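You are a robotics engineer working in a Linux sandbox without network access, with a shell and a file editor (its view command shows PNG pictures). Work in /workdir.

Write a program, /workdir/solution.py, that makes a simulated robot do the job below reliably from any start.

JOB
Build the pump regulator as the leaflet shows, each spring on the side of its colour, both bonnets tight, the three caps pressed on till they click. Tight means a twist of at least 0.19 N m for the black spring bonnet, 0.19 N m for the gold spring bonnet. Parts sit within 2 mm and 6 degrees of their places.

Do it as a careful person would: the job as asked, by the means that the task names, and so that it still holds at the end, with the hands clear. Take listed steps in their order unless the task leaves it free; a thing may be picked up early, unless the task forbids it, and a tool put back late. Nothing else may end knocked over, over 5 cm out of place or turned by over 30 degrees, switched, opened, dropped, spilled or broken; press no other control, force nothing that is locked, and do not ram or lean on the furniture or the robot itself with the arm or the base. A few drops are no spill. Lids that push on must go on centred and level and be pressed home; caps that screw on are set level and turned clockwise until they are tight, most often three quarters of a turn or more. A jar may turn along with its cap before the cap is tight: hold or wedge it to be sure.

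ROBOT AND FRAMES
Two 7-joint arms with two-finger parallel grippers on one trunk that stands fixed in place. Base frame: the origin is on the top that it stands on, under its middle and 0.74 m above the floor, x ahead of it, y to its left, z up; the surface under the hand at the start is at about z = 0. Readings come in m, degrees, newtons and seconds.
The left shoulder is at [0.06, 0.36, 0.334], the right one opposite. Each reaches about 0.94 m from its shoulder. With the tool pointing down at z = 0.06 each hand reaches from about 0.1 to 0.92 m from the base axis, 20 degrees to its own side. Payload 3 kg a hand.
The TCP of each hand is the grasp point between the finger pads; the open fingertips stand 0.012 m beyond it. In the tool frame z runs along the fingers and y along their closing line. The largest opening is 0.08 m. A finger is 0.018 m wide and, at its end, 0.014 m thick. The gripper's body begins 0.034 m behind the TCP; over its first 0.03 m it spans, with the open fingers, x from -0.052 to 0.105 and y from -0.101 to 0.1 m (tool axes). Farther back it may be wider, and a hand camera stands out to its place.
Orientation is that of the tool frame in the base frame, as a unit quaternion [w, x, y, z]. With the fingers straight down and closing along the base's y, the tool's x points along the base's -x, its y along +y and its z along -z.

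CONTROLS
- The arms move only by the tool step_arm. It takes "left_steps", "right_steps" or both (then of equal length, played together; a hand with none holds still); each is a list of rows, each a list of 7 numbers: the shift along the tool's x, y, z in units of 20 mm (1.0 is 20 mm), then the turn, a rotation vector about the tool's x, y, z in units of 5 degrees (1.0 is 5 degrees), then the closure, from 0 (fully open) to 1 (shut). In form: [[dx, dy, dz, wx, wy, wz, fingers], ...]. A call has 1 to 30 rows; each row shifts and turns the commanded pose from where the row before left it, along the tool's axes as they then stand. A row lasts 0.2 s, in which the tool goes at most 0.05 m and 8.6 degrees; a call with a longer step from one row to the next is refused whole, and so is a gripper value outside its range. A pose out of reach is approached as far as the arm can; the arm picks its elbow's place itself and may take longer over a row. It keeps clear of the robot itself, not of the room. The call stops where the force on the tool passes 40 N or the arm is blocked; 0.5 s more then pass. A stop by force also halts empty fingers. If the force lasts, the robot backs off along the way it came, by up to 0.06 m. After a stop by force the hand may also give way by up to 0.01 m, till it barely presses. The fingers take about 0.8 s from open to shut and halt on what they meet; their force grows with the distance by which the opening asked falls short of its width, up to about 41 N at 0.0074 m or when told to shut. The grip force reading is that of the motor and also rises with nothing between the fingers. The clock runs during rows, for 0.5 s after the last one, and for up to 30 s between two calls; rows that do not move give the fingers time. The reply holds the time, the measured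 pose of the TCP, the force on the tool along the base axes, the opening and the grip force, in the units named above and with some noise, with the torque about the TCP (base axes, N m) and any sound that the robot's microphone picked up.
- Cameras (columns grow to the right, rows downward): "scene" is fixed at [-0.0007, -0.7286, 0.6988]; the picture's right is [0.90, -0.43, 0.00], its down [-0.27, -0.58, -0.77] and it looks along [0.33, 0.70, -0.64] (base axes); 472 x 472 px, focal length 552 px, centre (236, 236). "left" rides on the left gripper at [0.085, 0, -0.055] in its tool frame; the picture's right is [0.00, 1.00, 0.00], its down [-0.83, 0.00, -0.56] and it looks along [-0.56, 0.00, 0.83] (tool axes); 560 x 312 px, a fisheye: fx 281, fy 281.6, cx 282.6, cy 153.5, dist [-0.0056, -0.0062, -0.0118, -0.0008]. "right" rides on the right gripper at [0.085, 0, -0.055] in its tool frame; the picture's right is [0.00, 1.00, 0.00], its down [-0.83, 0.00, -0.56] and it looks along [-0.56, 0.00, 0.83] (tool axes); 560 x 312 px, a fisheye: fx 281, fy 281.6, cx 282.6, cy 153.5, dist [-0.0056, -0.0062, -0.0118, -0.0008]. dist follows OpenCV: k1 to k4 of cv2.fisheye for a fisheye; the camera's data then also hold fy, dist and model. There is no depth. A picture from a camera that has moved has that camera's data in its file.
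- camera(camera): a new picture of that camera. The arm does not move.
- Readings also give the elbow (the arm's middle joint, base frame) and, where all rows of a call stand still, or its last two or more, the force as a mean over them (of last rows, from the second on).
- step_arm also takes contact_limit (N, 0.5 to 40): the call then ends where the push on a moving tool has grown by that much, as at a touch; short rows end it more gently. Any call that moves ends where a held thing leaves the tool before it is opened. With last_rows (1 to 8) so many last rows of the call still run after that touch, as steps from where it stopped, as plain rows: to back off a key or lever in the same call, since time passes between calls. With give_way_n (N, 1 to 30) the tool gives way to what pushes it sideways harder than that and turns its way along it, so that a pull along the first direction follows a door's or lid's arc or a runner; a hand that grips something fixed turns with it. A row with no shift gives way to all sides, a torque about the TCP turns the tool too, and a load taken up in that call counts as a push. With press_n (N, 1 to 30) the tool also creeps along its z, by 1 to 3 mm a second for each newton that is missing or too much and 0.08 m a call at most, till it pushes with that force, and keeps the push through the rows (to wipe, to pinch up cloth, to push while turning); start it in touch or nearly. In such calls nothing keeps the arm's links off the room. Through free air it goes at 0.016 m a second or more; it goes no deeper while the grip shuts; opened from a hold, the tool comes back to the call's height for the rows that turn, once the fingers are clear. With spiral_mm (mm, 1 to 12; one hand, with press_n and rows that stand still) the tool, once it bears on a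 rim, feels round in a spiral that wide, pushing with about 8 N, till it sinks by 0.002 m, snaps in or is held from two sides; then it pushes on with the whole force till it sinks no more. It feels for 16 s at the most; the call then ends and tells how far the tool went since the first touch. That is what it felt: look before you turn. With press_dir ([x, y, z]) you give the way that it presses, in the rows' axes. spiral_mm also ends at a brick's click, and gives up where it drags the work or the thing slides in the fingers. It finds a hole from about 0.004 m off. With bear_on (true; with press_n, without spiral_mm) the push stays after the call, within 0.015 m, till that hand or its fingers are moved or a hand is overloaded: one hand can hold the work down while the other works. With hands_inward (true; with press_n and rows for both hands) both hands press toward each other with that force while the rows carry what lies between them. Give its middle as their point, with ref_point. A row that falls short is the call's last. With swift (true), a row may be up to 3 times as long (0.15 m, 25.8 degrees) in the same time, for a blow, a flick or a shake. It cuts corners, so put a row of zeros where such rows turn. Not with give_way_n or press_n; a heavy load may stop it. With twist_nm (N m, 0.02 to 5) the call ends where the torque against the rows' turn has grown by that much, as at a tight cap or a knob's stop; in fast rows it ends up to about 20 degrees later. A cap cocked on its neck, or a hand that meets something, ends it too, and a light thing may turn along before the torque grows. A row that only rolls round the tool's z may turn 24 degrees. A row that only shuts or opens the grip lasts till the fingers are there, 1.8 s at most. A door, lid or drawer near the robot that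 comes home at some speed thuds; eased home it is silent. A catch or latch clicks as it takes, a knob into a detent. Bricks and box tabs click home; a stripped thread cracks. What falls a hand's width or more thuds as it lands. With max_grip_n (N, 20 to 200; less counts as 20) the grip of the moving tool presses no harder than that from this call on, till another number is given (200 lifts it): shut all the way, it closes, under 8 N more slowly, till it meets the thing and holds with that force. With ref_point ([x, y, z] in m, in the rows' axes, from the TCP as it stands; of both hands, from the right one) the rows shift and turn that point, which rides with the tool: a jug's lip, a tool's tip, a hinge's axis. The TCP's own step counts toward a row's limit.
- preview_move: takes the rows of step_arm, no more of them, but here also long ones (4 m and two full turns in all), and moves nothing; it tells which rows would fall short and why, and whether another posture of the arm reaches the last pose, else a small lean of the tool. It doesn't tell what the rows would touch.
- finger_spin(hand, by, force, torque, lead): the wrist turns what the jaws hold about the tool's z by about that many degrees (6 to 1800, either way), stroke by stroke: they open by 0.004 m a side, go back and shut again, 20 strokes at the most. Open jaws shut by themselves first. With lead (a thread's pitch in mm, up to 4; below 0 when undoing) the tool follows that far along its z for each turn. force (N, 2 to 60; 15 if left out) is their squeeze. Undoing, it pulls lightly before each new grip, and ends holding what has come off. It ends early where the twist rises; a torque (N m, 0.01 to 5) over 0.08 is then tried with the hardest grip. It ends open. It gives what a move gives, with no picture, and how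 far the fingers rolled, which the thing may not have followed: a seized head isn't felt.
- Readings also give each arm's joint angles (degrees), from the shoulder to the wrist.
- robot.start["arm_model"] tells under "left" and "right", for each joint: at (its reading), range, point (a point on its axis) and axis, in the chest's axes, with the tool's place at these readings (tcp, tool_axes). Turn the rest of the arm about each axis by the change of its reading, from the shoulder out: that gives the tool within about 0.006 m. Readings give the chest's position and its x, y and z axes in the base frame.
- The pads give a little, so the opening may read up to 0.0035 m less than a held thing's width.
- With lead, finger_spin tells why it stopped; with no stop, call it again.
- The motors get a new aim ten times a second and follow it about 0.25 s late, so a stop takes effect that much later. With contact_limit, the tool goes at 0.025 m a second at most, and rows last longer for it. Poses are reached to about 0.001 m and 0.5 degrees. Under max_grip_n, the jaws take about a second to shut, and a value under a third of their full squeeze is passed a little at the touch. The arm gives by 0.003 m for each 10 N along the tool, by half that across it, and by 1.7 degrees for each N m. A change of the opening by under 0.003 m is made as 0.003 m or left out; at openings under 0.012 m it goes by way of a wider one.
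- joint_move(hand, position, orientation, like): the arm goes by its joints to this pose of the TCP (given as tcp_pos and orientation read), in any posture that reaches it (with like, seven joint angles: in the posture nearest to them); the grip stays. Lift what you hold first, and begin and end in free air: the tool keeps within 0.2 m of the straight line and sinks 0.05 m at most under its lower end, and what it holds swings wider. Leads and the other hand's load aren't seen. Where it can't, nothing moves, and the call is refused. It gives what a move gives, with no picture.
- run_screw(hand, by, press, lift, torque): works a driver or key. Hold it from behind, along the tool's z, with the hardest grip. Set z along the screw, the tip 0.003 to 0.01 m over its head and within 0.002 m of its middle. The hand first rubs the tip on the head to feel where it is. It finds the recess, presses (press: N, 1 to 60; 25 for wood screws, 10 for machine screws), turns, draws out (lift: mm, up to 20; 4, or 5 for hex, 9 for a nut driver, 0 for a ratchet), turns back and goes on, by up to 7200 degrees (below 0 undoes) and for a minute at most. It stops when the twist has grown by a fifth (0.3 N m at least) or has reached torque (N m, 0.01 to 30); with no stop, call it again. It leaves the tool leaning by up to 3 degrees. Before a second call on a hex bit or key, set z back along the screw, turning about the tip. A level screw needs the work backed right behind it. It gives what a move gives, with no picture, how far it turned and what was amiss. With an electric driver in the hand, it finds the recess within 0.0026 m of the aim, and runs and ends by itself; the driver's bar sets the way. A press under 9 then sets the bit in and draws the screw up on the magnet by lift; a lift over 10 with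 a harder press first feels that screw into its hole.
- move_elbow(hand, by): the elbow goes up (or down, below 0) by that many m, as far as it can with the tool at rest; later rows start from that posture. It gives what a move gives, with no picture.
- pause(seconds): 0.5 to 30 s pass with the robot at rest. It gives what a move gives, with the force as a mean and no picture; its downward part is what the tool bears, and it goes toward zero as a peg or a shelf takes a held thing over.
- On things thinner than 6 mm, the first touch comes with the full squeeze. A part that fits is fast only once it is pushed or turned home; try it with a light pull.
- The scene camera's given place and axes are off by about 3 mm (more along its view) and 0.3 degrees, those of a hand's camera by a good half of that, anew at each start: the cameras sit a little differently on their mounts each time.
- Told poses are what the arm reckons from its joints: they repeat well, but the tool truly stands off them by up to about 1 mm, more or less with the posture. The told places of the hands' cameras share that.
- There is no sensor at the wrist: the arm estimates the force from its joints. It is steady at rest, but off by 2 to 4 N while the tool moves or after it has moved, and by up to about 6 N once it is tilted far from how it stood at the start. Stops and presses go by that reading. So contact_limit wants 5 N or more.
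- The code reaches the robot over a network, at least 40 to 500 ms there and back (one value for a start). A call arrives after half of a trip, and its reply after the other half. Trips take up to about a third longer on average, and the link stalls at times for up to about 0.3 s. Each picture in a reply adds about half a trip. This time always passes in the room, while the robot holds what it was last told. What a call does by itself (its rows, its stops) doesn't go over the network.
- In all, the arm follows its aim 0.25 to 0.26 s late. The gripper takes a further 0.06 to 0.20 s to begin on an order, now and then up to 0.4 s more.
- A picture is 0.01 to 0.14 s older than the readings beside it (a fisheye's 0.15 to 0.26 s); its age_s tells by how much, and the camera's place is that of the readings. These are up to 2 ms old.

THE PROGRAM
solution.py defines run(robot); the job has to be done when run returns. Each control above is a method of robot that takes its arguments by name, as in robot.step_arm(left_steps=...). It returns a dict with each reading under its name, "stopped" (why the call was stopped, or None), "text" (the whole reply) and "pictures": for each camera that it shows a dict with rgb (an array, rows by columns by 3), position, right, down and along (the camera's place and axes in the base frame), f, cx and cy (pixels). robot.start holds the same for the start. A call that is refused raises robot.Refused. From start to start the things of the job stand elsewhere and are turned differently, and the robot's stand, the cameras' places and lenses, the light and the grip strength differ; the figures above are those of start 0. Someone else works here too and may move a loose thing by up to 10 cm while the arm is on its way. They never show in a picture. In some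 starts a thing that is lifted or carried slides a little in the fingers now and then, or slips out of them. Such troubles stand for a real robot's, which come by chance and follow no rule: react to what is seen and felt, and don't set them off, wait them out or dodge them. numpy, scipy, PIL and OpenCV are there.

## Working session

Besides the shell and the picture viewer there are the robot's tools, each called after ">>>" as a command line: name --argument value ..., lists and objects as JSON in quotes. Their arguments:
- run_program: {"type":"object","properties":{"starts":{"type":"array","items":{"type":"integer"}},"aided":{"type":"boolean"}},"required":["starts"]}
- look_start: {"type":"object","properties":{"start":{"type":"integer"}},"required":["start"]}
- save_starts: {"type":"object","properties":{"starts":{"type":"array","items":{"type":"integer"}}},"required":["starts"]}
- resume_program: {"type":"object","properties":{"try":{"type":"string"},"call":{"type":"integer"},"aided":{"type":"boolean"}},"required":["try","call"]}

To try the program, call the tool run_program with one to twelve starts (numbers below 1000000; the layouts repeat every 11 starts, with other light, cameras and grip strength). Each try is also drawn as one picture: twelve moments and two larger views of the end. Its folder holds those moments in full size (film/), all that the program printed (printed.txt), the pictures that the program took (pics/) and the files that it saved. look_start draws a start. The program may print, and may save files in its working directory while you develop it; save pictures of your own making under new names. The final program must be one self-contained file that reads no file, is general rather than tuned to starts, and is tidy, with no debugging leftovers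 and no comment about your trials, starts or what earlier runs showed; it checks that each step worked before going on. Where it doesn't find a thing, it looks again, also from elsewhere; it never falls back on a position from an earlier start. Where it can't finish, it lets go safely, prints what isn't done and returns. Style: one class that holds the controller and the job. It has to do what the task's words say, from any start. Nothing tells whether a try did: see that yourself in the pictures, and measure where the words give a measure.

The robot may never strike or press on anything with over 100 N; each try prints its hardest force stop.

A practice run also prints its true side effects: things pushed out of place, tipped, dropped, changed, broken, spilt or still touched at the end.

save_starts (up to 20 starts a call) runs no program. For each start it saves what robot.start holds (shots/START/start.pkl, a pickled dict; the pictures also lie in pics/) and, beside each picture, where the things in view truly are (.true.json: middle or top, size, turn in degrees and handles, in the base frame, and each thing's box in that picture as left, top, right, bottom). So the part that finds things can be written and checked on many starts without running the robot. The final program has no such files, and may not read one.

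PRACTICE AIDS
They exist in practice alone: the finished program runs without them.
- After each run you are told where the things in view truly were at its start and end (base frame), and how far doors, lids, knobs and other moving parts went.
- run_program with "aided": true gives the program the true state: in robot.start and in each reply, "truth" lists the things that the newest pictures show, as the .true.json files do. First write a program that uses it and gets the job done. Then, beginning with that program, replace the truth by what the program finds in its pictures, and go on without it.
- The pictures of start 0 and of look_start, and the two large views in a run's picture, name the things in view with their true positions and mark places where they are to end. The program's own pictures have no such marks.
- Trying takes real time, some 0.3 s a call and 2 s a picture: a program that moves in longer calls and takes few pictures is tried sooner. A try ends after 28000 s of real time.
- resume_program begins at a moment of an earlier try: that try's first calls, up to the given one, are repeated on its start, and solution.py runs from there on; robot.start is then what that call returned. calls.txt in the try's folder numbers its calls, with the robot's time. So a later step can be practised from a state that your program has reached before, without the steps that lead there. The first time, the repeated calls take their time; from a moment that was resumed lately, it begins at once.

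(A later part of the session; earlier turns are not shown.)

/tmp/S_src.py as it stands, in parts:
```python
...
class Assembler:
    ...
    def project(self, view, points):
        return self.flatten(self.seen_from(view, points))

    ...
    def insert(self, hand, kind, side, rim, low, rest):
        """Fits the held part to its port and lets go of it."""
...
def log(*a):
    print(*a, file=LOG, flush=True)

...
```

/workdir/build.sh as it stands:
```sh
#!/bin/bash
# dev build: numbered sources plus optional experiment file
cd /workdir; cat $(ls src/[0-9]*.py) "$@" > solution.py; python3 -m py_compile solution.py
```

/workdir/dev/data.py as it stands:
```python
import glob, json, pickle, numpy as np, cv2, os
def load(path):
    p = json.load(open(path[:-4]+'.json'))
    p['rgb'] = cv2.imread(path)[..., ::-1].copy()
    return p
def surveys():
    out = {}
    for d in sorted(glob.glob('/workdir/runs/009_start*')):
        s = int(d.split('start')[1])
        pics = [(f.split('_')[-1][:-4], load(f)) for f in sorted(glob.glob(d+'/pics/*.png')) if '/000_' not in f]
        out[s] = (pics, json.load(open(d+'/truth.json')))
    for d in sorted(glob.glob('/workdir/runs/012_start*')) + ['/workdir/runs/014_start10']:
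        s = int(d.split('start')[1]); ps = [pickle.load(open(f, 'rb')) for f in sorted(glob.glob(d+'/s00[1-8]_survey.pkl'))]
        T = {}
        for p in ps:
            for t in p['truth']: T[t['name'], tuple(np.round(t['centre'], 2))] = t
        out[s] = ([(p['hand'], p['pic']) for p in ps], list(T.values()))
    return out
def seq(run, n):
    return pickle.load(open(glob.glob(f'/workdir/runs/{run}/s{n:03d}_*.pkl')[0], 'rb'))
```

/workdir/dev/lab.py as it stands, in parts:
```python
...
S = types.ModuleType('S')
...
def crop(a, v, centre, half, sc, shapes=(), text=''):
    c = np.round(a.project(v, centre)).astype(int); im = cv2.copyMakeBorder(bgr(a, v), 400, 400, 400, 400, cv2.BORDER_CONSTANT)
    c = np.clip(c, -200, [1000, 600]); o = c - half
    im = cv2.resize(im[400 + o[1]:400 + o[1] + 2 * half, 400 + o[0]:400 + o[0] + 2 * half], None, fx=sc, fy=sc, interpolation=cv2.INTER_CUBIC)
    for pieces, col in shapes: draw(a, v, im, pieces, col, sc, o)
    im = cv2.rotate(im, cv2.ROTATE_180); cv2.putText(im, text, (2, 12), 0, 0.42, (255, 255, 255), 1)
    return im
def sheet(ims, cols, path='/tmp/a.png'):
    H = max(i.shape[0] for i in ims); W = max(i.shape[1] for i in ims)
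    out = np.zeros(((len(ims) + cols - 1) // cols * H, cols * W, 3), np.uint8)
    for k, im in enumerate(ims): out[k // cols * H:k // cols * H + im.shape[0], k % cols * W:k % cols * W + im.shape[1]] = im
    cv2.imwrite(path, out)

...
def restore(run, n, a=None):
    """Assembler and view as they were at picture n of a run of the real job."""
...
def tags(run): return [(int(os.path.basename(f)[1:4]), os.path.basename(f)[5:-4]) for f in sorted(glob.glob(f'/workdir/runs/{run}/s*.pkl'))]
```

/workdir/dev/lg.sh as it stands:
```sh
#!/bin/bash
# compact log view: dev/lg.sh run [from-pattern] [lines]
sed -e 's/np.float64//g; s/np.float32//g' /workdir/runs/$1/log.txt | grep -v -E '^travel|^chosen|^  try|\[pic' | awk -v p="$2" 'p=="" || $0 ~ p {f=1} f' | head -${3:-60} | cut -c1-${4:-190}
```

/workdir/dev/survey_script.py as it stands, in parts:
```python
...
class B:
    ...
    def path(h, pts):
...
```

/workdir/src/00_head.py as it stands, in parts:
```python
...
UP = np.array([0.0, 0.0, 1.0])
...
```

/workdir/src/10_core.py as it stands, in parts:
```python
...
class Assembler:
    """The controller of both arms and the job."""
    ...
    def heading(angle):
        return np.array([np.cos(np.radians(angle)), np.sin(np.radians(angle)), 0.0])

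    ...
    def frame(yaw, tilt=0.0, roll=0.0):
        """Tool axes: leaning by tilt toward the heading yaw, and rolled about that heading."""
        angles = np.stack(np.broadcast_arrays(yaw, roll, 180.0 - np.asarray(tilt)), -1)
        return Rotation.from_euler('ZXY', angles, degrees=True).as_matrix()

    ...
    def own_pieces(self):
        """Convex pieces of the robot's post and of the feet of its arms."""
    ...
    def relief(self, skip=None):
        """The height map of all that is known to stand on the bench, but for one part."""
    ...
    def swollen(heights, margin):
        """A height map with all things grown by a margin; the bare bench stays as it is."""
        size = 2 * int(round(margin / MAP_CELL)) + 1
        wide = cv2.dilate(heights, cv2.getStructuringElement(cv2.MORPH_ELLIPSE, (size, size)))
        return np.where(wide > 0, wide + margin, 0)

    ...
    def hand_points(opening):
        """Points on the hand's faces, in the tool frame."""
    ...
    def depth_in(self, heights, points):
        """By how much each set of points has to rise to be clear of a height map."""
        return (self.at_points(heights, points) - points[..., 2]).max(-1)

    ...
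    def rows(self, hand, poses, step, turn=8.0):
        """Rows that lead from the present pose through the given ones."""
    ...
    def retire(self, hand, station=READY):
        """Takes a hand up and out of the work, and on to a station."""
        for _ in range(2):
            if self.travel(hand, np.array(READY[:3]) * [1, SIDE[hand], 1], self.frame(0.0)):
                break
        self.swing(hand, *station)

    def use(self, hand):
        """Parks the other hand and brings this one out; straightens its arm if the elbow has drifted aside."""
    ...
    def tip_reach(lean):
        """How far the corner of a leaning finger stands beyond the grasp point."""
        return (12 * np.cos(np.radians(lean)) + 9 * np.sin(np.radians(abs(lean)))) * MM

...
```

View /workdir/runs/020_start39/film.png

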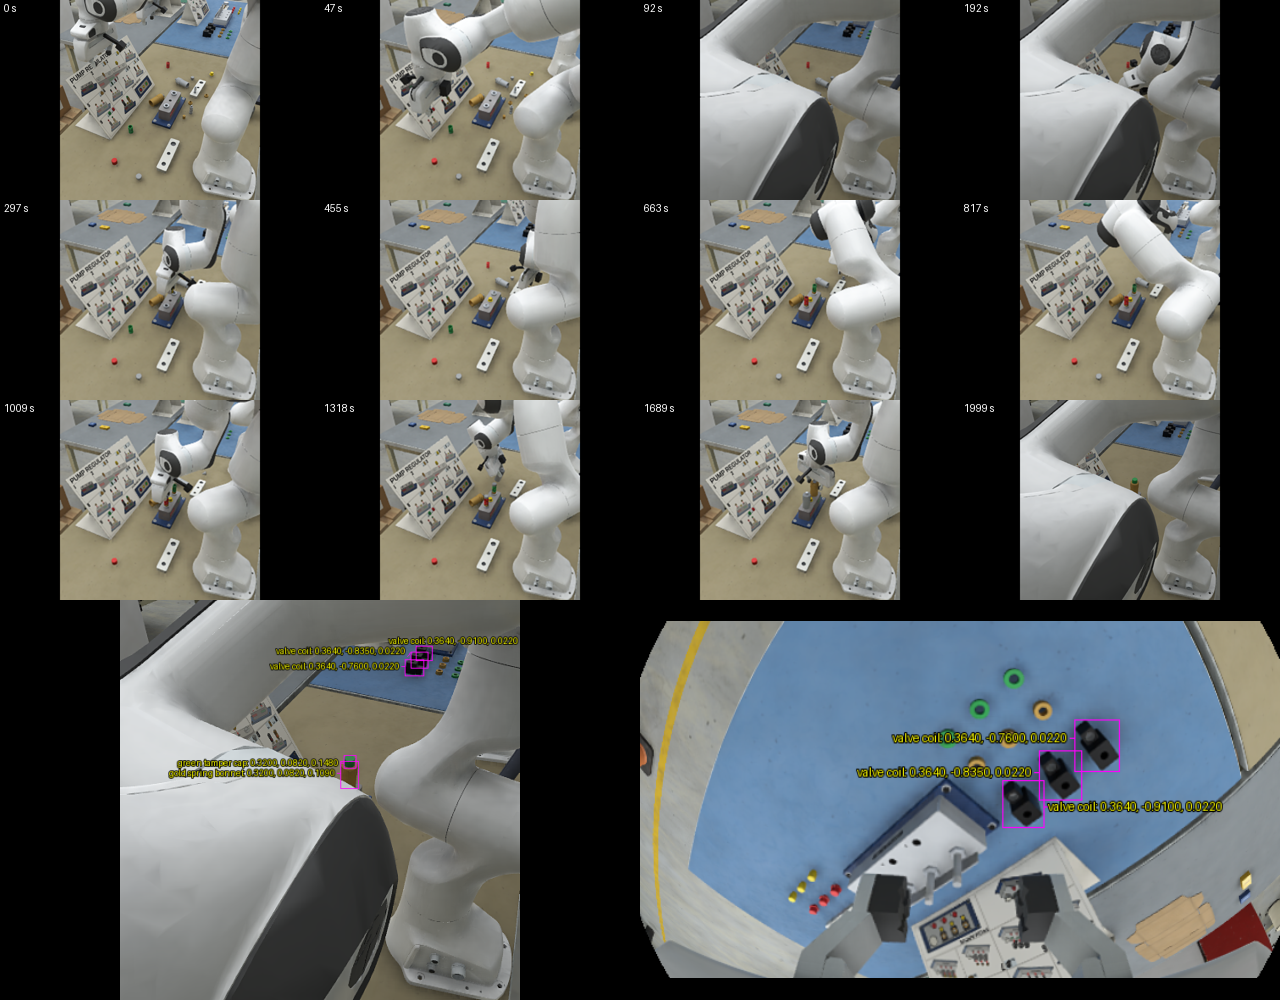

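```bash
cd /workdir; for s in 38 39 41; do echo "## $s"; sed -e 's/np.float64//g' runs/020_start$s/log.txt | grep -E '=====|UPSET|LOST|TOUCH|peck|spiral sunk|heard|spin|twist|press |carrier gone' | sed -E 's/\[[^]]*\] F/F/; s/T \[[^]]*\]//; s/stopped in row.*was asked.* t /STOP t /; s/===== \(.([a-z ]*).*\) /\n\1 /; s/ w 0.[0-9]+ [0-9.]+//; s/ None t [0-9.]+//; s/ t [0-9.]+$//; s/^ +//' | tr '\n' ';' | sed 's/;;/\n/g' | cut -c1-700; echo; done
```

```text
## 38
;damping jet 182.3;peck (0, 0) sunk 7.5 of 8.0 F [-1.   0.7  0.8] 
jet cap 270.4;peck (0, 0) sunk 6.9 of 12.0 F [-2.1 -1.3  1.2]  STOP;press 16 F [-6.4 -3.9 16.1] ;heard snap;press 23 F [-7.2 -5.5 21.2] 
pressure spool 311.9;peck (0, 0) sunk -0.7 of 31.0 F [0.1 0.1 0.7]  STOP;spiral sunk 33.0 F [-0.7  0.8  0.5]  stopped in row 2 (left hand): the force on the tool passed its limit at 40 N (the readings are from after the stop); the commanded pose is now the measured one
flow spool 383.3;peck (0, 0) sunk 30.3 of 31.0 F [-1.1 -0.2 -0.5] 
spring seat 442.2;UPSET something has been moved;peck (0, 0) sunk 9.6 of 13.0 F [ 0.3 -0.6  1.6]  STOP
spring seat 553.8;UPSET the part lies a little elsewhere;peck (0, 0) sunk 9.9 of 13.0 F [-0.2 -0.1  0.9]  STOP
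red regulator spring 667.0;peck (0, 0) sunk 5.1 of 9.0 F [-1.7 -2.6  0.2]  STOP
green regulator spring 724.5;peck (0, 0) sunk 5.5 of 9.0 F [-2.2 -0.3  0.9]  STOP
spring guide 766.6;peck (0, 0) sunk 9.4 of 15.0 F [ 0.  -0.4  0.8]  STOP
spring guide 828.4;peck (0, 0) sunk 10.2 of 15.0 F [-0.5 -0.8 -1. ]  STOP
black spring bonnet 890.4;peck (0, 0) sunk 53.8 of 62.0 F [-0.8  0.9 -2. ]  STOP;spin 720.0 F [-2.1 -1.6  0.2] ;spin 673.0 F [ 0.  -1.1  0.9]  the twist at the wrist rose to the torque asked for;twist F [ 0.5 -1.3  0.7] 
gold spring bonnet 1109.2;peck (0, 0) sunk 59.0 of 62.0 F [ 0.   0.4 -1.9]  STOP;spin 720.0 F [-0.4 -0.3  0.2] ;spin 676.0 F [0.6 0.  0.6]  the twist at the wrist rose to the torque asked for;twist F [-1.1 -1.7  1.5]  stopped in row 3 (right hand): the torque grew by the amount asked; the commanded pose is now the measured one;twist F [-0.9 -1.1  1.7]  stopped in row 2 (right hand): the torque grew by the amount asked; the commanded pose is now the measured one;twist F [-2.1 -1.5  2. ]  stopped in row 3 (right hand): the torque grew by the amount asked; the commanded pose is now the measured one;twist F [-0.8 -1.   1. ]  stopped in row 3 (right hand): the torque grew by the amount asked; the
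red tamper cap 1377.6;peck (0, 0) sunk 2.2 of 15.0 F [-0.7 -1.   1.2]  STOP;peck (0, 0) sunk 1.9 of 15.0 F [-1.9 -0.5  1.8]  STOP;peck (1.2, 0) sunk 4.8 of 15.0 F [-1.5 -1.5  1.8]  STOP;peck (-1.2, 0) sunk 0.2 of 15.0 F [-2.2 -1.1  1.7]  STOP;peck (0, 1.2) sunk 1.7 of 15.0 F [-2.1 -0.5  0.7]  STOP;peck (0, -1.2) sunk 1.0 of 15.0 F [-1.7 -0.4  0.3]  STOP;peck (2.4, 0) sunk 0.6 of 15.0 F [ 0.8 -0.8  2.2]  STOP;peck (-2.4, 0) sunk -0.3 of 15.0 F [-1.1 -0.7  3.4]  STOP;UPSET the part did not go in;peck (0, 0) sunk 9.7 of 15.0 F [-3.   0.6  2.8]  STOP;press 16 F [-3.7 -0.5 15.2] ;heard snap;press 23 F [-8.  -4.8 24.4] 
green tamper cap 1507.5;peck (0, 0) sunk 1.7 of 15.0 F [-3.3  0.1 -0.6]  STOP;peck (0, 0) sunk 9.7 of 15.0 F [-0.9 -1.1  2.3]  STOP;press 16 F [-2.7 -1.8 14.5] ;heard snap;press 23 F [-6.9 -7.8 22.9] ;

## 39
;damping jet 150.2;peck (0, 0) sunk 7.7 of 8.0 F [ 2.  -0.9  1.6] 
jet cap 253.3;UPSET the part has slid in the fingers;peck (0, 0) sunk 2.3 of 12.0 F [-0.7 -0.6  0.2]  STOP;spiral sunk 6.9 F [2.2 0.  0.8]  stopped in row 2 (left hand): it sank and bears again, or is held from two sides; the commanded pose is now the measured one;heard snap;press 16 F [ 1.5  1.4 15.4] 
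pressure spool 350.8;peck (0, 0) sunk 23.5 of 31.0 F [ 0.1 -0.5  0.1]  STOP;spiral sunk 31.2 F [ 0.3 -2.2  0.8]  stopped in row 2 (left hand): it sank and bears again, or is held from two sides; the commanded pose is now the measured one
flow spool 387.9;peck (0, 0) sunk 31.6 of 31.0 F [-0.2 -1.2  2.4] 
spring seat 435.7;peck (0, 0) sunk 1.2 of 13.0 F [ 0.4 -0.3  0.9]  STOP;spiral sunk 11.5 F [ 0.5 -2.5 -0.1]  stopped in row 2 (left hand): it sank and bears again, or is held from two sides; the commanded pose is now the measured one
spring seat 494.0;peck (0, 0) sunk 0.1 of 13.0 F [ 0.5 -0.4 -0.4]  STOP;spiral sunk 9.7 F [0. 0. 6.]  stopped in row 2 (left hand): it sank and bears again, or is held from two sides; the commanded pose is now the measured one
red regulator spring 537.2;peck (0, 0) sunk 5.5 of 9.0 F [-0.8 -0.5  1.4]  STOP
green regulator spring 571.5;peck (0, 0) sunk 5.2 of 9.0 F [ 1.  -1.5  0.5]  STOP
spring guide 601.5;UPSET the grasp missed;UPSET something has been moved;LOST spring guide [ 0.3227 -0.2167  0.0695] stopped in row 14 (left hand): the held thing left the tool; the commanded pose is now the measured one;UPSET the part has slipped out;LOST spring guide [ 0.2483 -0.244   0.0678] stopped in row 6 (left hand): the held thing left the tool; the commanded pose is now the measured one;UPSET the part has slipped out;peck (0, 0) sunk 11.6 of 15.0 F [-0.3 -1.8  1.7]  STOP
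spring guide 1012.4;UPSET something has been moved;UPSET the part lies a little elsewhere;UPSET the part lies a little elsewhere;LOST spring guide [ 0.2677 -0.2009  0.1089] stopped in row 4 (left hand): the held thing left the tool; the commanded pose is now the measured one;UPSET the part has slipped out;peck (0, 0) sunk 8.7 of 15.0 F [-0.8 -1.2  2.2]  STOP
black spring bonnet 1292.0;peck (0, 0) sunk 56.7 of 62.0 F [ 1.2 -2.9 -1.9]  STOP;spin 720.0 F [ 0.8 -2.   1.1] ;spin 673.0 F [-0.2 -1.5  2.4]  the twist at the wrist rose to the torque asked for;twist F [-1.3 -2.1  2.7] 
gold spring bonnet 1481.7;peck (0, 0) sunk 59.0 of 62.0 F [-0.2 -0.1 -1.9]  STOP;spin 720.0 F [ 0.  -1.7 -0.5] ;spin 675.0 F [-1.1 -1.5  1.1]  the twist at the wrist rose to the torque asked for;twist F [-0.1 -1.2  0.4] 
red tamper cap 1697.0;peck (0, 0) sunk -1.3 of 15.0 F [-0.8 -1.5  1.5]  STOP;peck (0, 0) sunk -1.3 of 15.0 F [-1.4 -1.5  0.7]  STOP;peck (1.2, 0) sunk -1.0 of 15.0 F [-0.4 -1.3  0.6]  STOP;peck (-1.2, 0) sunk -2.2 of 15.0 F [-0.9 -1.4  2.3]  STOP;peck (0, 1.2) sunk -1.0 of 15.0 F [-1.2 -1.   2.4]  STOP;peck (0, -1.2) sunk -1.8 of 15.0 F [-1.4 -1.4  2.2]  STOP;peck (2.4, 0) sunk -0.3 of 15.0 F [-1.8 -1.5  2.1]  STOP;peck (-2.4, 0) sunk -2.1 of 15.0 F [-0.6 -2.6  1.3]  STOP;UPSET the part did not go in;LOST red tamper cap [0.4162 0.2749 0.0634] stopped in row 5 (left hand): the held thing left the tool; the commanded pose is now the measured one;UPSET the part has slipped out;LOST red tamper c
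green tamper cap 1907.0;peck (0, 0) sunk 1.6 of 15.0 F [ 1.7 -0.9  1.4]  STOP;peck (0, 0) sunk 10.1 of 15.0 F [ 0.9 -0.9  3.1]  STOP;press 16 F [ 0.9 -3.5 15.7] ;heard snap;press 23 F [-1.5 -7.3 22.8] ;

## 41
;damping jet 166.3;peck (0, 0) sunk 7.3 of 8.0 F [-0.6 -0.3  2.4] 
jet cap 242.2;UPSET the grasp missed;peck (0, 0) sunk 2.0 of 12.0 F [ 0.5 -2.4  0.9]  STOP;spiral sunk 6.3 F [ 1.6 -2.1  1.7]  stopped in row 2 (right hand): it sank and bears again, or is held from two sides; the commanded pose is now the measured one;press 16 F [ 0.8 -5.6 16.4] ;heard snap;press 23 F [ 0.9 -7.2 24.9] 
pressure spool 394.2;peck (0, 0) sunk 2.4 of 31.0 F [-0.8 -2.5 -1.1]  STOP;spiral sunk 34.0 F [0.  1.  0.8]  stopped in row 2 (left hand): it sank and bears again, or is held from two sides; the commanded pose is now the measured one
flow spool 453.8;peck (0, 0) sunk 3.7 of 31.0 F [ 2.7 -0.2  0.8]  STOP;spiral sunk 34.7 F [ 1.9 -3.7  1.5]  stopped in row 2 (right hand): it sank and bears again, or is held from two sides; the commanded pose is now the measured one
spring seat 515.4;peck (0, 0) sunk 0.6 of 13.0 F [ 1.1 -0.8  0.2]  STOP;spiral sunk 9.5 F [-0.4 -1.2  1.7]  stopped in row 2 (right hand): it sank and bears again, or is held from two sides; the commanded pose is now the measured one
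spring seat 560.1;peck (0, 0) sunk 1.0 of 13.0 F [-0.4 -2.2  1. ]  STOP;spiral sunk 9.2 F [ 0.6 -0.6  0.9]  stopped in row 2 (right hand): it sank and bears again, or is held from two sides; the commanded pose is now the measured one
red regulator spring 633.8;peck (0, 0) sunk 5.1 of 9.0 F [-0.4  1.6 -0.7]  STOP
green regulator spring 695.6;peck (0, 0) sunk 3.5 of 9.0 F [ 0.9 -1.3 -0.4]  STOP
spring guide 747.1;peck (0, 0) sunk 11.9 of 15.0 F [ 2.4 -2.9  1.1]  STOP
spring guide 782.2;peck (0, 0) sunk 11.6 of 15.0 F [ 0.8 -0.9  0.1]  STOP
black spring bonnet 837.8;peck (0, 0) sunk 58.3 of 62.0 F [ 0.5 -1.  -1.5]  STOP;spin 720.0 F [ 2.7 -2.2  0.9] ;spin 676.0 F [ 1.4 -2.4  0.3]  the twist at the wrist rose to the torque asked for;twist F [ 0.8 -0.3  3.2] ;twist F [ 2.2 -0.8  2.8] ;twist F [ 2.4 -1.6  3.3] 
gold spring bonnet 1056.7;peck (0, 0) sunk 56.5 of 62.0 F [ 0.9 -0.9 -5. ]  STOP;spin 720.0 F [-0.2 -3.9  0.8] ;spin 676.0 F [ 0.9  0.2 -1.4]  the twist at the wrist rose to the torque asked for;twist F [ 0.2 -1.5 -0.9]  stopped in row 3 (left hand): the torque grew by the amount asked; the commanded pose is now the measured one;twist F [-1.1 -0.2 -0.2]  stopped in row 2 (left hand): the torque grew by the amount asked; the commanded pose is now the measured one;twist F [ 0.8  1.4 -1.6]  stopped in row 3 (left hand): the torque grew by the amount asked; the commanded pose is now the measured one;twist F [ 1.3  0.1 -0.7]  stopped in row 3 (left hand): the torque grew by the amount asked; the 
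red tamper cap 1334.2;peck (0, 0) sunk 10.2 of 15.0 F [ 0.6 -0.8  2.9]  STOP;press 16 F [-3.7 -4.  16.7] ;heard snap;press 23 F [-5.3 -5.6 22.7] 
green tamper cap 1389.6;peck (0, 0) sunk 10.0 of 15.0 F [ 0.1  1.9 -0.2]  STOP;heard snap;press 16 F [-3.9  7.  16.7] ;
```

```bash
cd /workdir && python3 dev/t_tri.py 020_start38 020_start39 020_start41 | cut -c1-130; python3 - <<'E'
import sys; sys.path.insert(0,'/workdir/dev')
from lab import *
T=tags('020_start38'); p=seq('020_start38',T[-1][0]); print([t for t in p['truth'] if 'gold' in t['name']])
E
```

```text
start38 27 damping jet    true [ 0.8 -0.5 11.9] [-0.2 -0.2] [-1.3 -0.2] [-2.4 -0.2] [ 0.4 -1.9] [ 0.6 -2.4]
start38 33 jet cap        true [ 0.6 -1.1 12.7] [-0.2  0.2] [-0.5  0.2] [0.9 0.2] [ 0.2 -1. ] [ 0.2 -0.9]
start38 39 pressure spool true [-0.8 -0.3 19.8] [ 1.4 -0.3] [ 1.2 -0.3] [ 0.1 -0.3] [ 1.7 -0.8] [ 1.9 -1.2]
start38 45 flow spool     true [-1.   0.  19.5] [0.7 0.2] [0.2 0.2] [0.1 0.2] [0.4 0.3] [-0.   0.5]
start38 56 spring seat    true [ 0.9 -0.4  5.8] [-0.8  0.2] [-1.3  0.2] [-1.5  0.2] [-0.4 -0.7] [-0.5 -0.6]
start38 68 spring seat    true [ 0.1 -0.3  6.2] [-0.1  0.8] [-0.3  0.8] [-0.6  0.8] [0.  0.4] [0.  0.3]
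start38 74 red regulator  true [ 0.9 -0.9 11.5] [-0.6 -0. ] [-1.6 -0. ] [-2.3 -0. ] [-0.  -1.6] [-0.  -1.6]
start38 80 green regulato true [ 1.1 -0.1 12. ] [-0.7 -0.2] [-0.9 -0.2] [-1.6 -0.2] [-0.4 -0.7] [-0.1 -1.2]
start38 86 spring guide   true [ 0.5 -0.4 14.1] [0.1 0.4] [-0.2  0.4] [-0.8  0.4] [0.2 0.2] [0.2 0.1]
start38 92 spring guide   true [-3.5 -0.4 14.7] [-0.3  0.2] [-0.6  0.2] [-2.2  0.2] [-0.1 -0.4] [ 0.3 -1.2]
start38 103 black spring b true [-0.1 -0.4 22.4] [0.4 0.1] [0.4 0.1] [-1.1  0.1] [0.1 0.7] [0.1 0.4]
start38 114 gold spring bo true [ 0.4 -0.3 21.8] [-0.2 -0.1] [ 0.2 -0.1] [-0.4 -0.1] [-0.8  1. ] [-0.5  0.3]
start38 120 red tamper cap true [ 0.5 -0.5  7.9] [ 0.3 -0.1] [-0.  -0.1] [-0.7 -0.1] [ 0.5 -0.6] [ 0.7 -1.1]
start38 126 red tamper cap true [ 0.5 -0.5  8.1] [ 0.3 -0.6] [-0.5 -0.6] [-0.9 -0.6] [ 0.7 -1.9] [ 0.6 -1.7]
start38 137 green tamper c true [ 0.7 -0.7  7.4] [-0.6  0.4] [-1.3  0.4] [-2.   0.4] [-0.1 -0.8] [-0.1 -1. ]
start39 32 damping jet    true [ 0.8 -0.  11.7] [-0.6 -0. ] [-1.2  0. ] [-1.3  0. ] [-0.2 -1. ] [-0.3 -0.8]
start39 38 jet cap        true [-0.3 -0.8 13.2] [ 0.1 -0.2] [-0.1 -0.2] [-0.8 -0.2] [ 0.4 -0.7] [ 0.8 -1.2]
start39 44 jet cap        true [ 0.8 -0.3 15.3] [-0.7 -2.9] [-1.1 -2.9] [-1.7 -2.9] [-0.5 -3.5] [-0.4 -3.7]
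start39 50 pressure spool true [-1.5 -0.2 19.7] [ 1.3 -0.1] [ 0.9 -0.1] [ 0.5 -0.1] [ 1.5 -0.7] [ 1.6 -0.9]
start39 56 flow spool     true [-0.2  0.2 19.4] [ 0.2 -0.1] [-0.  -0.1] [-0.4 -0.1] [-0.1  0.2] [-0.  -0.2]
start39 62 spring seat    true [ 0.4 -1.   6. ] [0.3 0.5] [-0.1  0.5] [-0.5  0.5] [ 0.7 -0.3] [ 0.7 -0.5]
start39 68 spring seat    true [-0.4 -0.4  6.3] [ 1.1 -0.5] [ 0.6 -0.5] [-0.5 -0.5] [ 1.4 -1.3] [ 1.7 -2. ]
start39 74 red regulator  true [ 0.3 -0.2 10.9] [0.3 0.4] [-0.7  0.4] [-1.6  0.4] [ 0.8 -1.1] [ 0.9 -1.2]
start39 80 green regulato true [ 0.3 -0.  12.5] [-0.2 -0.3] [-0.8 -0.3] [-1.8 -0.3] [ 0.2 -1.3] [ 0.4 -1.7]
start39 123 spring guide   true [-0.9 -0.6 14.3] [ 1.1 -0.1] [ 0.4 -0.1] [-0.6 -0.1] [ 1.5 -1.2] [ 1.6 -1.5]
start39 157 spring guide   true [ 0.  -0.3 14. ] [0.6 0.3] [-0.   0.3] [-1.2  0.3] [ 0.9 -0.5] [ 0.9 -0.6]
start39 168 black spring b true [-1.6 -1.  21.6] [1.  0.1] [1.  0.1] [0.  0.1] [0.7 0.6] [0.9 0.3]
start39 184 gold spring bo true [ 0.2 -0.3 21.7] [0.3 0.5] [0.6 0.5] [-0.3  0.5] [-0.1  1.4] [0.1 0.7]
start39 190 red tamper cap true [-1.8 -0.2  9.8] [ 1.7 -1.8] [ 1.2 -1.8] [ 0.5 -1.8] [ 1.9 -2.5] [ 2.  -2.8]
start39 208 red tamper cap true [ 0.2 -1.   8.3] [-0.2 -0.3] [-0.7 -0.3] [-1.  -0.3] [ 0.1 -1.1] [ 0.1 -1.1]
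start39 219 green tamper c true [ 0.4 -0.1  8.9] [-0.1 -0.4] [-0.4 -0.4] [-0.7 -0.4] [ 0.  -0.8] [-0.  -0.9]
start41 27 damping jet    true [ 1.2 -0.5 12.1] [-0.8  0.4] [-1.3  0.4] [-2.1  0.4] [-0.5 -0.5] [-0.3 -0.9]
start41 38 jet cap        true [-0.6 -0.4 13. ] [1.1 0.1] [0.2 0.1] [-0.9  0.1] [ 1.6 -1.5] [ 1.7 -1.7]
start41 44 pressure spool true [ 0.5  0.4 19.1] [0.1 0. ] [-0.2  0. ] [-0.7 -0. ] [ 0.3 -0.5] [ 0.4 -0.8]
start41 50 flow spool     true [ 0.3  0.1 19.5] [-0.8 -0.4] [-1.3 -0.4] [-1.8 -0.4] [-0.9 -0.4] [-1.2 -0.1]
start41 56 spring seat    true [ 0.6 -0.6  6.2] [-0.2 -0. ] [-0.3 -0. ] [-0.8 -0. ] [-0.1 -0.2] [ 0.  -0.7]
start41 67 spring seat    true [-0.1 -0.3  6.1] [ 0.2 -0.1] [-0.8 -0.1] [-1.2 -0.1] [ 0.8 -1.9] [ 0.7 -1.7]
start41 73 red regulator  true [ 0.8  0.4 12.2] [0.3 0.2] [-0.4  0.2] [-1.5  0.2] [ 0.7 -0.8] [ 0.9 -1.4]
start41 79 green regulato true [-0.8 -0.2 11.5] [1.2 0. ] [0.2 0. ] [-0.3  0. ] [ 1.9 -1.7] [ 1.7 -1.5]
start41 85 spring guide   true [-0.6 -0.4 13.9] [0.7 0.6] [-0.1  0.6] [-1.2  0.6] [ 1.1 -0.7] [ 1.  -0.7]
start41 91 spring guide   true [-0.   0.5 15.4] [-0.3 -0.4] [-0.4 -0.4] [-1.4 -0.4] [-0.3 -0.5] [-0.1 -0.9]
start41 102 black spring b true [ 0.4 -0.4 22.7] [ 0.2 -0.5] [ 0.2 -0.5] [-0.1 -0.5] [-0.2  0.2] [-0.  -0.3]
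start41 118 gold spring bo true [ 0.1  1.  21.1] [0.5 0.7] [0.8 0.7] [0.3 0.7] [0.2 1.4] [0.3 1.1]
start41 124 red tamper cap true [ 1.3 -0.6  7.5] [-0.8  0.1] [-1.1  0.1] [-1.5  0.1] [-0.5 -0.4] [-0.3 -0.8]
start41 130 green tamper c true [-0.4  0.1  7.8] [-0.1 -0. ] [-0.3 -0. ] [-0.8 -0. ] [-0.1 -0.2] [ 0.1 -0.6]
mean [[0.16, -0.07], [-0.26, -0.07], [-0.91, -0.07], [0.35, -0.66], [0.43, -0.9]] 
std [[0.65, 0.6], [0.72, 0.6], [0.79, 0.6], [0.71, 0.95], [0.73, 0.9]]
[{'name': 'gold spring bonnet', 'centre': [0.32, -0.018, 0.109], 'size': [0.039, 0.039, 0.084], 'yaw': -20.0, 'tilt': 0, 'foot_top_z': [0.067, 0.151]}]
```

```bash
cd /workdir && dev/lg.sh 020_start39 "===== ..spring guide., 1" 400 175 | awk '/===== ..black/{exit} 1' | grep -v -E "preview|holes|truth (pres|flow|red|green|gold|black|damp|jet|spring s)|^swing|review|elbow|body seen" | sed -E 's/ F \[.*\] w/ w/; s/spring guide/G/g; s/^ +//' | head -90
```

```text
===== ('G', 1, 123, 111, 111) 601.5
confirm G fit 0.98 seen 0.98 edges 0.72 [ 0.6 -0.5  0. ]
truth G upright [ 0.2976 -0.1594  0.0105] err [ 1.6 -0.4 -0.5] tilt 0 age 0
confirm G fit 0.96 seen 0.98 edges 0.69 [-0.   0.2  0. ]
truth G upright [ 0.2976 -0.1592  0.0105] err [ 1.6 -0.2 -0.5] tilt 0 age 0
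shut [ 0.2976 -0.1595  0.0249] w 0.0 15.5 None t 616.0
UPSET the grasp missed
look round [ 0.2976 -0.1592  0.0105]
blob grey [ 0.2416 -0.1912  0.    ] 0.9 [('G', 'inverted', 2231, (0.92), (0.96), 0.63), ('G', 'lying', 1913, (0.81), (0.96), 0.47), ('G', '
truth G upright [0.2927 0.5022 0.0105] err [ 1.7  0.2 -0.5] tilt 0 age 3
truth G inverted [ 0.2414 -0.1903  0.0105] err [-54.6 -31.3  -0.5] tilt 0 age 3
confirm G fit 0.97 seen 0.79 edges 0.65 [-0.2  0.9  0. ]
truth G inverted [ 0.2412 -0.1895  0.0105] err [-54.8 -30.5  -0.5] tilt 0 age 4
confirm G fit 0.96 seen 0.67 edges 0.56 [-0.   0.6  0. ]
truth G inverted [ 0.2412 -0.1889  0.0105] err [-54.8 -29.9  -0.5] tilt 0 age 5
shut [ 0.2413 -0.1886  0.0159] w 0.02 20.4 None t 667.8
sits G plain 0.35 [-0.5  0.   1.2] free 0.36 [-0.5  0.   1.1] 1.2 w 0.02 0.02
truth G inverted [ 0.2411 -0.1889  0.0714] err [1.1 0.1 0.4] tilt 180 age 0
sits G plain 0.69 [ 0.5 -0.3  1.4] free 0.7 [ 0.5 -0.3  1.1] 1.1 w 0.02 0.02
truth G lying [ 0.3151 -0.2252  0.0486] err [ 1.1  0.8 -0.4] tilt 117 age 0
set down -1.0 [ 0.3183 -0.2208  0.0152] w 0.02 20.3 stopped in row 9 (left hand): the force on the tool changed by as much as was a
UPSET something has been moved
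look round [ 0.3158 -0.2251  0.0094]
blob grey [ 0.3278 -0.2211  0.    ] 0.88 [('G', 'lying', 2104, (0.93), (0.95), 0.66), ('G', 'inverted', 1587, (0.71), (0.96), 0.35), ('G', 
truth G upright [0.2927 0.5022 0.0105] err [ 1.7  0.2 -0.5] tilt 0 age 0
truth G lying [ 0.329  -0.2185  0.0094] err [ 1.  -0.5  0.4] tilt 69 age 0
confirm G fit 0.97 seen 0.98 edges 0.73 [-0.7 -0.7  0. ]
truth G lying [ 0.3283 -0.2192  0.0094] err [ 0.3 -1.2  0.4] tilt 69 age 0
confirm G fit 0.98 seen 0.98 edges 0.7 [ 0.4 -0.1  0. ]
truth G lying [ 0.3287 -0.2193  0.0094] err [ 0.7 -1.3  0.4] tilt 69 age 0
shut [ 0.327  -0.2246  0.0175] w 0.02 19.9 None t 782.5
sits G plain 0.71 [ 0.3 -0.1 -2.2] free 0.71 [ 0.2 -0.1 -2.2] -1.3 w 0.02 0.02
truth G lying [ 0.3281 -0.2189  0.0695] err [ 0.1 -1.9  0.5] tilt 69 age 0
LOST G [ 0.3227 -0.2167  0.0695] stopped in row 14 (left hand): the held thing left the tool; the commanded pose is now the measured one
UPSET the part has slipped out
look round [ 0.3227 -0.2167  0.0695]
blob grey [ 0.2467 -0.2447  0.    ] 0.9 [('G', 'inverted', 2368, (0.93), (0.96), 0.65), ('G', 'lying', 1965, (0.78), (0.96), 0.43), ('G', '
truth G upright [0.2927 0.5022 0.0105] err [ 1.7  0.2 -0.5] tilt 0 age 3
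truth G inverted [ 0.2464 -0.2448  0.0105] err [-81.6 -27.8   1.5] tilt 69 age 4
confirm G fit 0.98 seen 1.0 edges 0.82 [1.5 0.4 0. ]
truth G inverted [ 0.2479 -0.2444  0.0105] err [-80.1 -27.4   1.5] tilt 69 age 5
confirm G fit 0.99 seen 1.0 edges 0.81 [-0.2  0.1  0. ]
truth G inverted [ 0.2477 -0.2443  0.0105] err [-80.3 -27.3   1.5] tilt 69 age 6
shut [ 0.2475 -0.2446  0.0165] w 0.02 19.6 None t 855.6
LOST G [ 0.2483 -0.244   0.0678] stopped in row 6 (left hand): the held thing left the tool; the commanded pose is now the measured one
UPSET the part has slipped out
look round [ 0.2483 -0.244   0.0678]
blob grey [ 0.2463 -0.242   0.    ] 0.9 [('G', 'inverted', 2092, (0.93), (0.96), 0.66), ('G', 'lying', 1806, (0.87), (0.96), 0.5), ('G', 'l
truth G upright [0.2927 0.5022 0.0105] err [ 1.7  0.2 -0.5] tilt 0 age 3
truth G inverted [ 0.2461 -0.2426  0.0105] err [ 1.1  2.4 -0.5] tilt 180 age 3
confirm G fit 0.98 seen 1.0 edges 0.82 [ 1.8 -0.1  0. ]
truth G inverted [ 0.2479 -0.2426  0.0105] err [ 2.9  2.4 -0.5] tilt 180 age 4
confirm G fit 0.99 seen 1.0 edges 0.81 [-0.   0.1  0. ]
truth G inverted [ 0.2479 -0.2425  0.0105] err [ 2.9  2.5 -0.5] tilt 180 age 5
shut [ 0.2479 -0.2419  0.016 ] w 0.02 20.1 None t 908.7
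sits G plain 0.73 [-0.  -0.6 -0.4] free 0.69 [-0.  -0.6 -2.1] -1.3 w 0.02 0.02
truth G inverted [ 0.2489 -0.2418  0.0707] err [ 2.9  0.2 -0.3] tilt 180 age 0
sits G plain 0.73 [ 0.2 -0.4 -0.5] free 0.72 [ 0.2 -0.4 -0.8] -1.2 w 0.02 0.02
truth G lying [ 0.2398 -0.2501  0.0482] err [ 0.8 -0.1  1.2] tilt 111 age 0
set down 1.2 [ 0.2447 -0.2468  0.0168] w 0.02 20.1 stopped in row 8 (left hand): the force on the tool changed by as much as was a
confirm G fit 0.9 seen 0.96 edges 0.69 [-0.4 -0.6  0. ]
truth G upright [0.2922 0.5016 0.0105] err [ 1.2 -0.4 -0.5] tilt 0 age 0
confirm G fit 0.92 seen 0.96 edges 0.67 [-0.2  0.   0. ]
truth G upright [0.292  0.5016 0.0105] err [ 1.  -0.4 -0.5] tilt 0 age 0
shut [0.2919 0.5017 0.0265] w 0.02 20.0 None t 954.0
take in [ 8.3  0.  25.2] [ 1.   0.2 -1.8] edges 0.61
sits G plain 0.58 [ 0.3 -0.5  0.9] free 0.59 [ 0.4 -0.7  0.6] -2.6 w 0.02 0.02
truth G upright [0.2927 0.502  0.0716] err [0.7 1.  0.6] tilt 0 age 0
sits G plain 0.37 [ 0.2 -0.4  1.6] free 0.45 [ 0.2 -0.4  1.1] -6.6 w 0.02 0.02
truth G upright [0.3904 0.4254 0.0445] err [1.4 1.4 0.5] tilt 1 age 0
set down 0.6 [0.3889 0.4241 0.0264] w 0.02 20.5 stopped in row 7 (left hand): the force on the tool changed by as much as was ask
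confirm G fit 0.98 seen 0.98 edges 0.74 [-0.6 -1.5  0. ]
truth G upright [0.3893 0.4233 0.0105] err [ 1.3  0.3 -0.5] tilt 0 age 0
confirm G fit 0.95 seen 0.98 edges 0.69 [-0.2  0.1  0. ]
truth G upright [0.3891 0.4235 0.0105] err [ 1.1  0.5 -0.5] tilt 0 age 0
shut [0.3891 0.4235 0.0247] w 0.02 19.8 None t 989.5
take in [-0.2  0.  24.7] [ 0.8 -0.  -1.4] edges 0.67
sits G plain 0.65 [-0.2 -0.1  0.4] free 0.67 [-0.1 -0.1 -0.6] -4.6 w 0.02 0.02
truth G upright [0.3896 0.4225 0.0716] err [ 0.6 -0.5  0.6] tilt 0 age 0
sits G plain 0.44 [-0.  -0.4  0.5] free 0.52 [-0.  -0.6 -2.5] -16.7 w 0.02 0.02
truth G upright [0.3225 0.1772 0.1609] err [-0.5  0.2  0.9] tilt 0 age 0
peck (0, 0) sunk 11.6 of 15.0 [0.3221 0.1777 0.1353] w 0.02 20.4 stopped in row 10 (left hand): the force on the tool changed by a
in place G [-0.   0.2  1.6] 0.63
truth G upright [0.3212 0.1776 0.1215] err [ 0.2 -0.4 -0.5] tilt 0 age 0
===== ('G', -1, 123, 111, 111) 1012.4
confirm G fit 0.44 seen 0.98 edges 0.73 [ 7.9 10.6  0. ]
truth G lying [ 0.2481 -0.2388  0.0094] err [ 1.1 -0.8  0.4] tilt 69 age 0
UPSET something has been moved
look round [ 0.2402 -0.2493  0.0094]
blob grey [ 0.2462 -0.2393  0.    ] 0.88 [('G', 'lying', 2063, (0.95), (0.96), 0.71), ('G', 'inverted', 1699, (0.75), (0.96), 0.47)]
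```

```bash
cd /workdir && cat > dev/t_slide.py <<'E'
import sys; sys.path.insert(0,'/workdir/dev')
from lab import *
S.log=lambda *a: None
for run in sys.argv[1:]:
    T=tags(run); line=None
    for n,t in T:
        if t not in('take_in','lifted','present','set_down'): continue
        p=seq(run,n); h=p['hand']; held=p['state']['held']; at=np.array(p['now'][h+'_tcp_pos']); w,x,y,z=p['now'][h+'_orientation']; R=Rotation.from_quat([x,y,z,w]).as_matrix()
        c=min((t for t in p['truth'] if t['name']==held['kind']),key=lambda t:np.linalg.norm(t['centre']-at),default=None)
        if c is None or np.linalg.norm(c['centre']-at)>.05: continue
        loc=(c['centre']-at)@R*1000; ax=R@held['axis']; dt=c['tilt']-np.degrees(np.arccos(np.clip(ax[2],-1,1)))
        if t=='take_in':
            if line and big: print(line)
            ref=loc; line=f'{run[4:]} {n} {held["kind"][:16]} t={p["now"]["t"]}'; big=False
        elif line:
            d=loc-ref; line+=f' | {t[:4]} {d[[0,2]].round(1)} tilt {dt:.0f}'; big|=np.linalg.norm(d[[0,2]])>1.7 or abs(dt)>2.5
    if big: print(line)
E
python3 dev/t_slide.py 019_start37 020_start38 020_start39 020_start41; grep -c shut runs/020_start39/log.txt; grep -E "shut|LOST" runs/020_start39/log.txt | sed -E 's/ F \[.*\] w/ w/; s/stopped in row ([0-9]+).*/row \1/' | awk '{printf "%s; ", ($1=="shut")? $NF : "LOST"}'
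```

```text
start37 32 jet cap t=251.3 | pres [0.7 2. ] tilt -0 | set_ [0.4 2.6] tilt 6
start37 38 jet cap t=319.5 | pres [0.1 0.7] tilt -0 | set_ [0.1 0.6] tilt 5
start38 120 red tamper cap t=1398.9 | lift [ 0.1 -0. ] tilt -0 | pres [0.  0.1] tilt -0 | set_ [0.3 2.7] tilt 1
start39 38 jet cap t=286.5 | lift [-0.6  0.1] tilt -0 | pres [1.7 0.7] tilt 1 | set_ [1.1 1. ] tilt 8
start39 44 jet cap t=327.0 | lift [-0.4  0.3] tilt -0 | pres [0.4 3.4] tilt 0
start39 113 spring guide t=909.9 | lift [-0.1  0.1] tilt 0 | set_ [-2.5 -0.5] tilt -0
start39 140 spring guide t=1137.3 | lift [ 0.  -0.1] tilt -2 | set_ [0.9 0. ] tilt 3
start39 152 spring guide t=1225.9 | lift [-0.3 -0.3] tilt -2 | set_ [-1.9 -0.5] tilt 2
start39 190 red tamper cap t=1717.0 | lift [ 0.1 -0.4] tilt -0 | pres [-0.5  1.8] tilt -0 | set_ [-0.3  1.7] tilt 2
start41 38 jet cap t=359.9 | lift [ 0.8 -0. ] tilt 1 | pres [-2.2  0.4] tilt 1
start41 108 gold spring bonn t=1073.0 | lift [ 0.9 -1. ] tilt -0 | set_ [ 2.7 -0.7] tilt -0
33
202.2; 233.0; 285.4; 325.9; 364.1; 417.5; 465.2; 514.2; 552.8; 584.1; 616.0; 667.8; 782.5; LOST; 855.6; LOST; 908.7; 954.0; 989.5; 1101.9; 1136.2; 1174.1; LOST; 1224.8; 1271.5; 1306.3; 1349.1; 1494.2; 1522.6; 1567.1; 1715.9; 1778.1; LOST; 1846.8; LOST; 1885.7; 1924.8; 1955.5; 
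```

```bash
cd /workdir && sed -e 's/np.float64//g' runs/020_start40/log.txt | awk '/===== ..jet cap/{f=1} f' | cut -c1-210 | head -30; grep "truth jet cap" runs/020_start40/log.txt; tail -5 runs/020_start40/calls.txt | cut -c1-200; python3 - <<'E'
import sys; sys.path.insert(0,'/workdir/dev')
from lab import *
run='020_start40'; ims=[]
c=np.array([.146,.433,.012])
for n,t in tags(run)[:16]:
    a,v=restore(run,n); p=a.project(v,c)
    if (np.abs(p-[400,200])<[380,190]).all(): ims.append(crop(a,v,c,110,2,[(a.own_pieces(),(255,0,255))],str(n)))
sheet(ims[:6],3)
E
```

```text
===== ('jet cap', 0, 68, 59, 59) 236.9
  try 17.3 left [0.1477 0.4356 0.0271] [ 40 -50   0] 0.04 ((0.007), (0.0), 2)
   preview 13 left hand would fall short: row 13 (row 13: the arm would meet the robot's body; short by 0.022 m and 0.0 degrees; no clear postur
  try 19.1 left [0.1472 0.4361 0.0271] [ 50 -50   0] 0.04 ((0.004), (0.0), 2)
   preview 13 left hand would fall short: row 13 (row 13: the arm would meet the robot's body; short by 0.022 m and 0.0 degrees; no clear postur
  try 19.6 left [0.1466 0.4365 0.0271] [ 60 -50   0] 0.04 ((0.004), (0.0), 1)
   preview 13 left hand would fall short: row 13 (row 13: the arm would meet the robot's body; short by 0.024 m and 0.0 degrees; no clear postur
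  try 25.7 left [0.1481 0.4351 0.0271] [ 30 -50   0] 0.04 ((0.004), (0.0), 2)
   preview 13 left hand would fall short: row 13 (row 13: the arm would meet the robot's body; short by 0.024 m and 0.0 degrees; no clear postur
travel left [0.44 0.44 0.36] [-0.  0.  0.] top 0.36 miss 0.0014 None [10.4, -31.5, -20.0, 143.7, -11.2, 66.6, -2.1]
swing left [-78.4, -13.9, -0.7, 126.9, -0.1, 66.8, -33.9] None 244.6
END 244.6
         truth jet cap upright [0.1446 0.4331 0.0115] err [-1.4  0.1 -0.5] tilt 0 age 1
166 238.3 s preview_move
167 238.4 s preview_move
168 238.5 s preview_move
169 241.3 s step_arm
170 244.6 s joint_move
```

View /tmp/a.png

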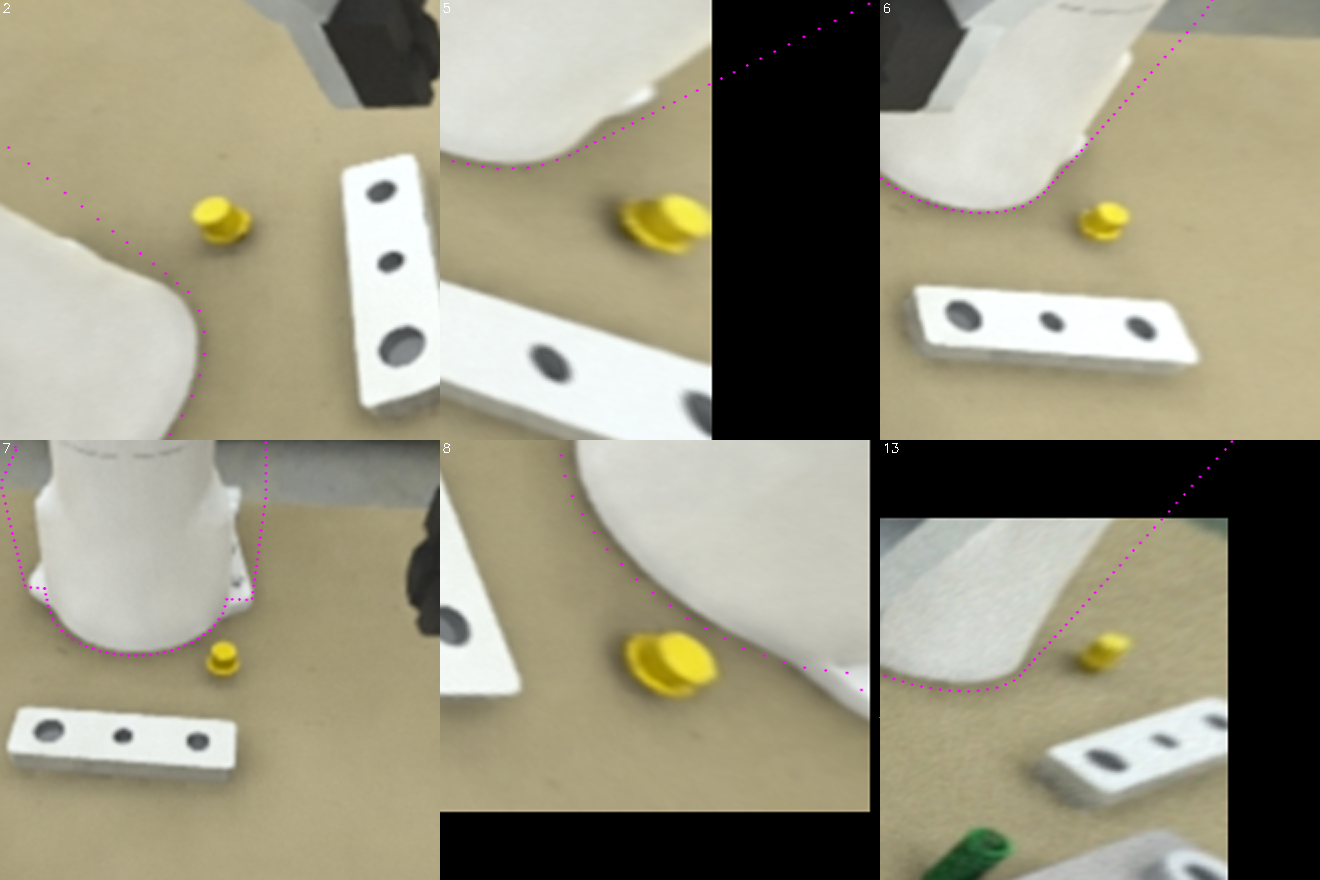

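```bash
cd /workdir && cat > src/exp5.py <<'E'

def run(robot):
    import pickle, collections
    now = robot.start
    robot.start = {**pickle.load(open('/workdir/shots/7/start.pkl', 'rb')), **now}
    a = Assembler(robot); a.active = 'left'
    a.carriers = [dict(centre=np.array([.23, .37, 0]), yaw=-90.)]
    heights = a.swollen(np.maximum(a.relief(), a.own), 0.002)
    foot = np.array([.146, .433, 0])
    for hand in ('left', 'right'):
        a.use(hand)
        if hand == 'left': a.retire(hand)
        res = collections.defaultdict(list)
        for yaw in range(0, 360, 20):
            for tilt in (0, 15, 30, -15, -30, -42, -55, -68):
                for roll in (0, 20, -20):
                    axes = a.frame(yaw, tilt, roll)
                    point = foot + UP * (0.0125 + a.tip_reach(tilt))
                    cloud = point + a.hand_points(0.032) @ axes.T
                    if a.depth_in(heights, cloud) > 0 or cloud[:, 2].min() < 0.002: continue
                    r = robot.preview_move(**{hand + '_steps': a.rows(hand, [(point + 0.08 * UP + 0.08 * a.heading(30), axes), (point, axes)], 9.0, 179.0)})
                    t = r['text'].replace('\n', ' ')
                    log(hand, yaw, tilt, roll, t[:420] if 'fall short' in t else 'OK')
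E
./build.sh src/exp5.py; sed -n 160,165p runs/020_start40/calls.txt
```

```text
160 233.1 s step_arm
161 234.5 s step_arm
162 235.8 s step_arm
163 236.9 s pause
164 236.9 s camera
165 238.2 s preview_move
```

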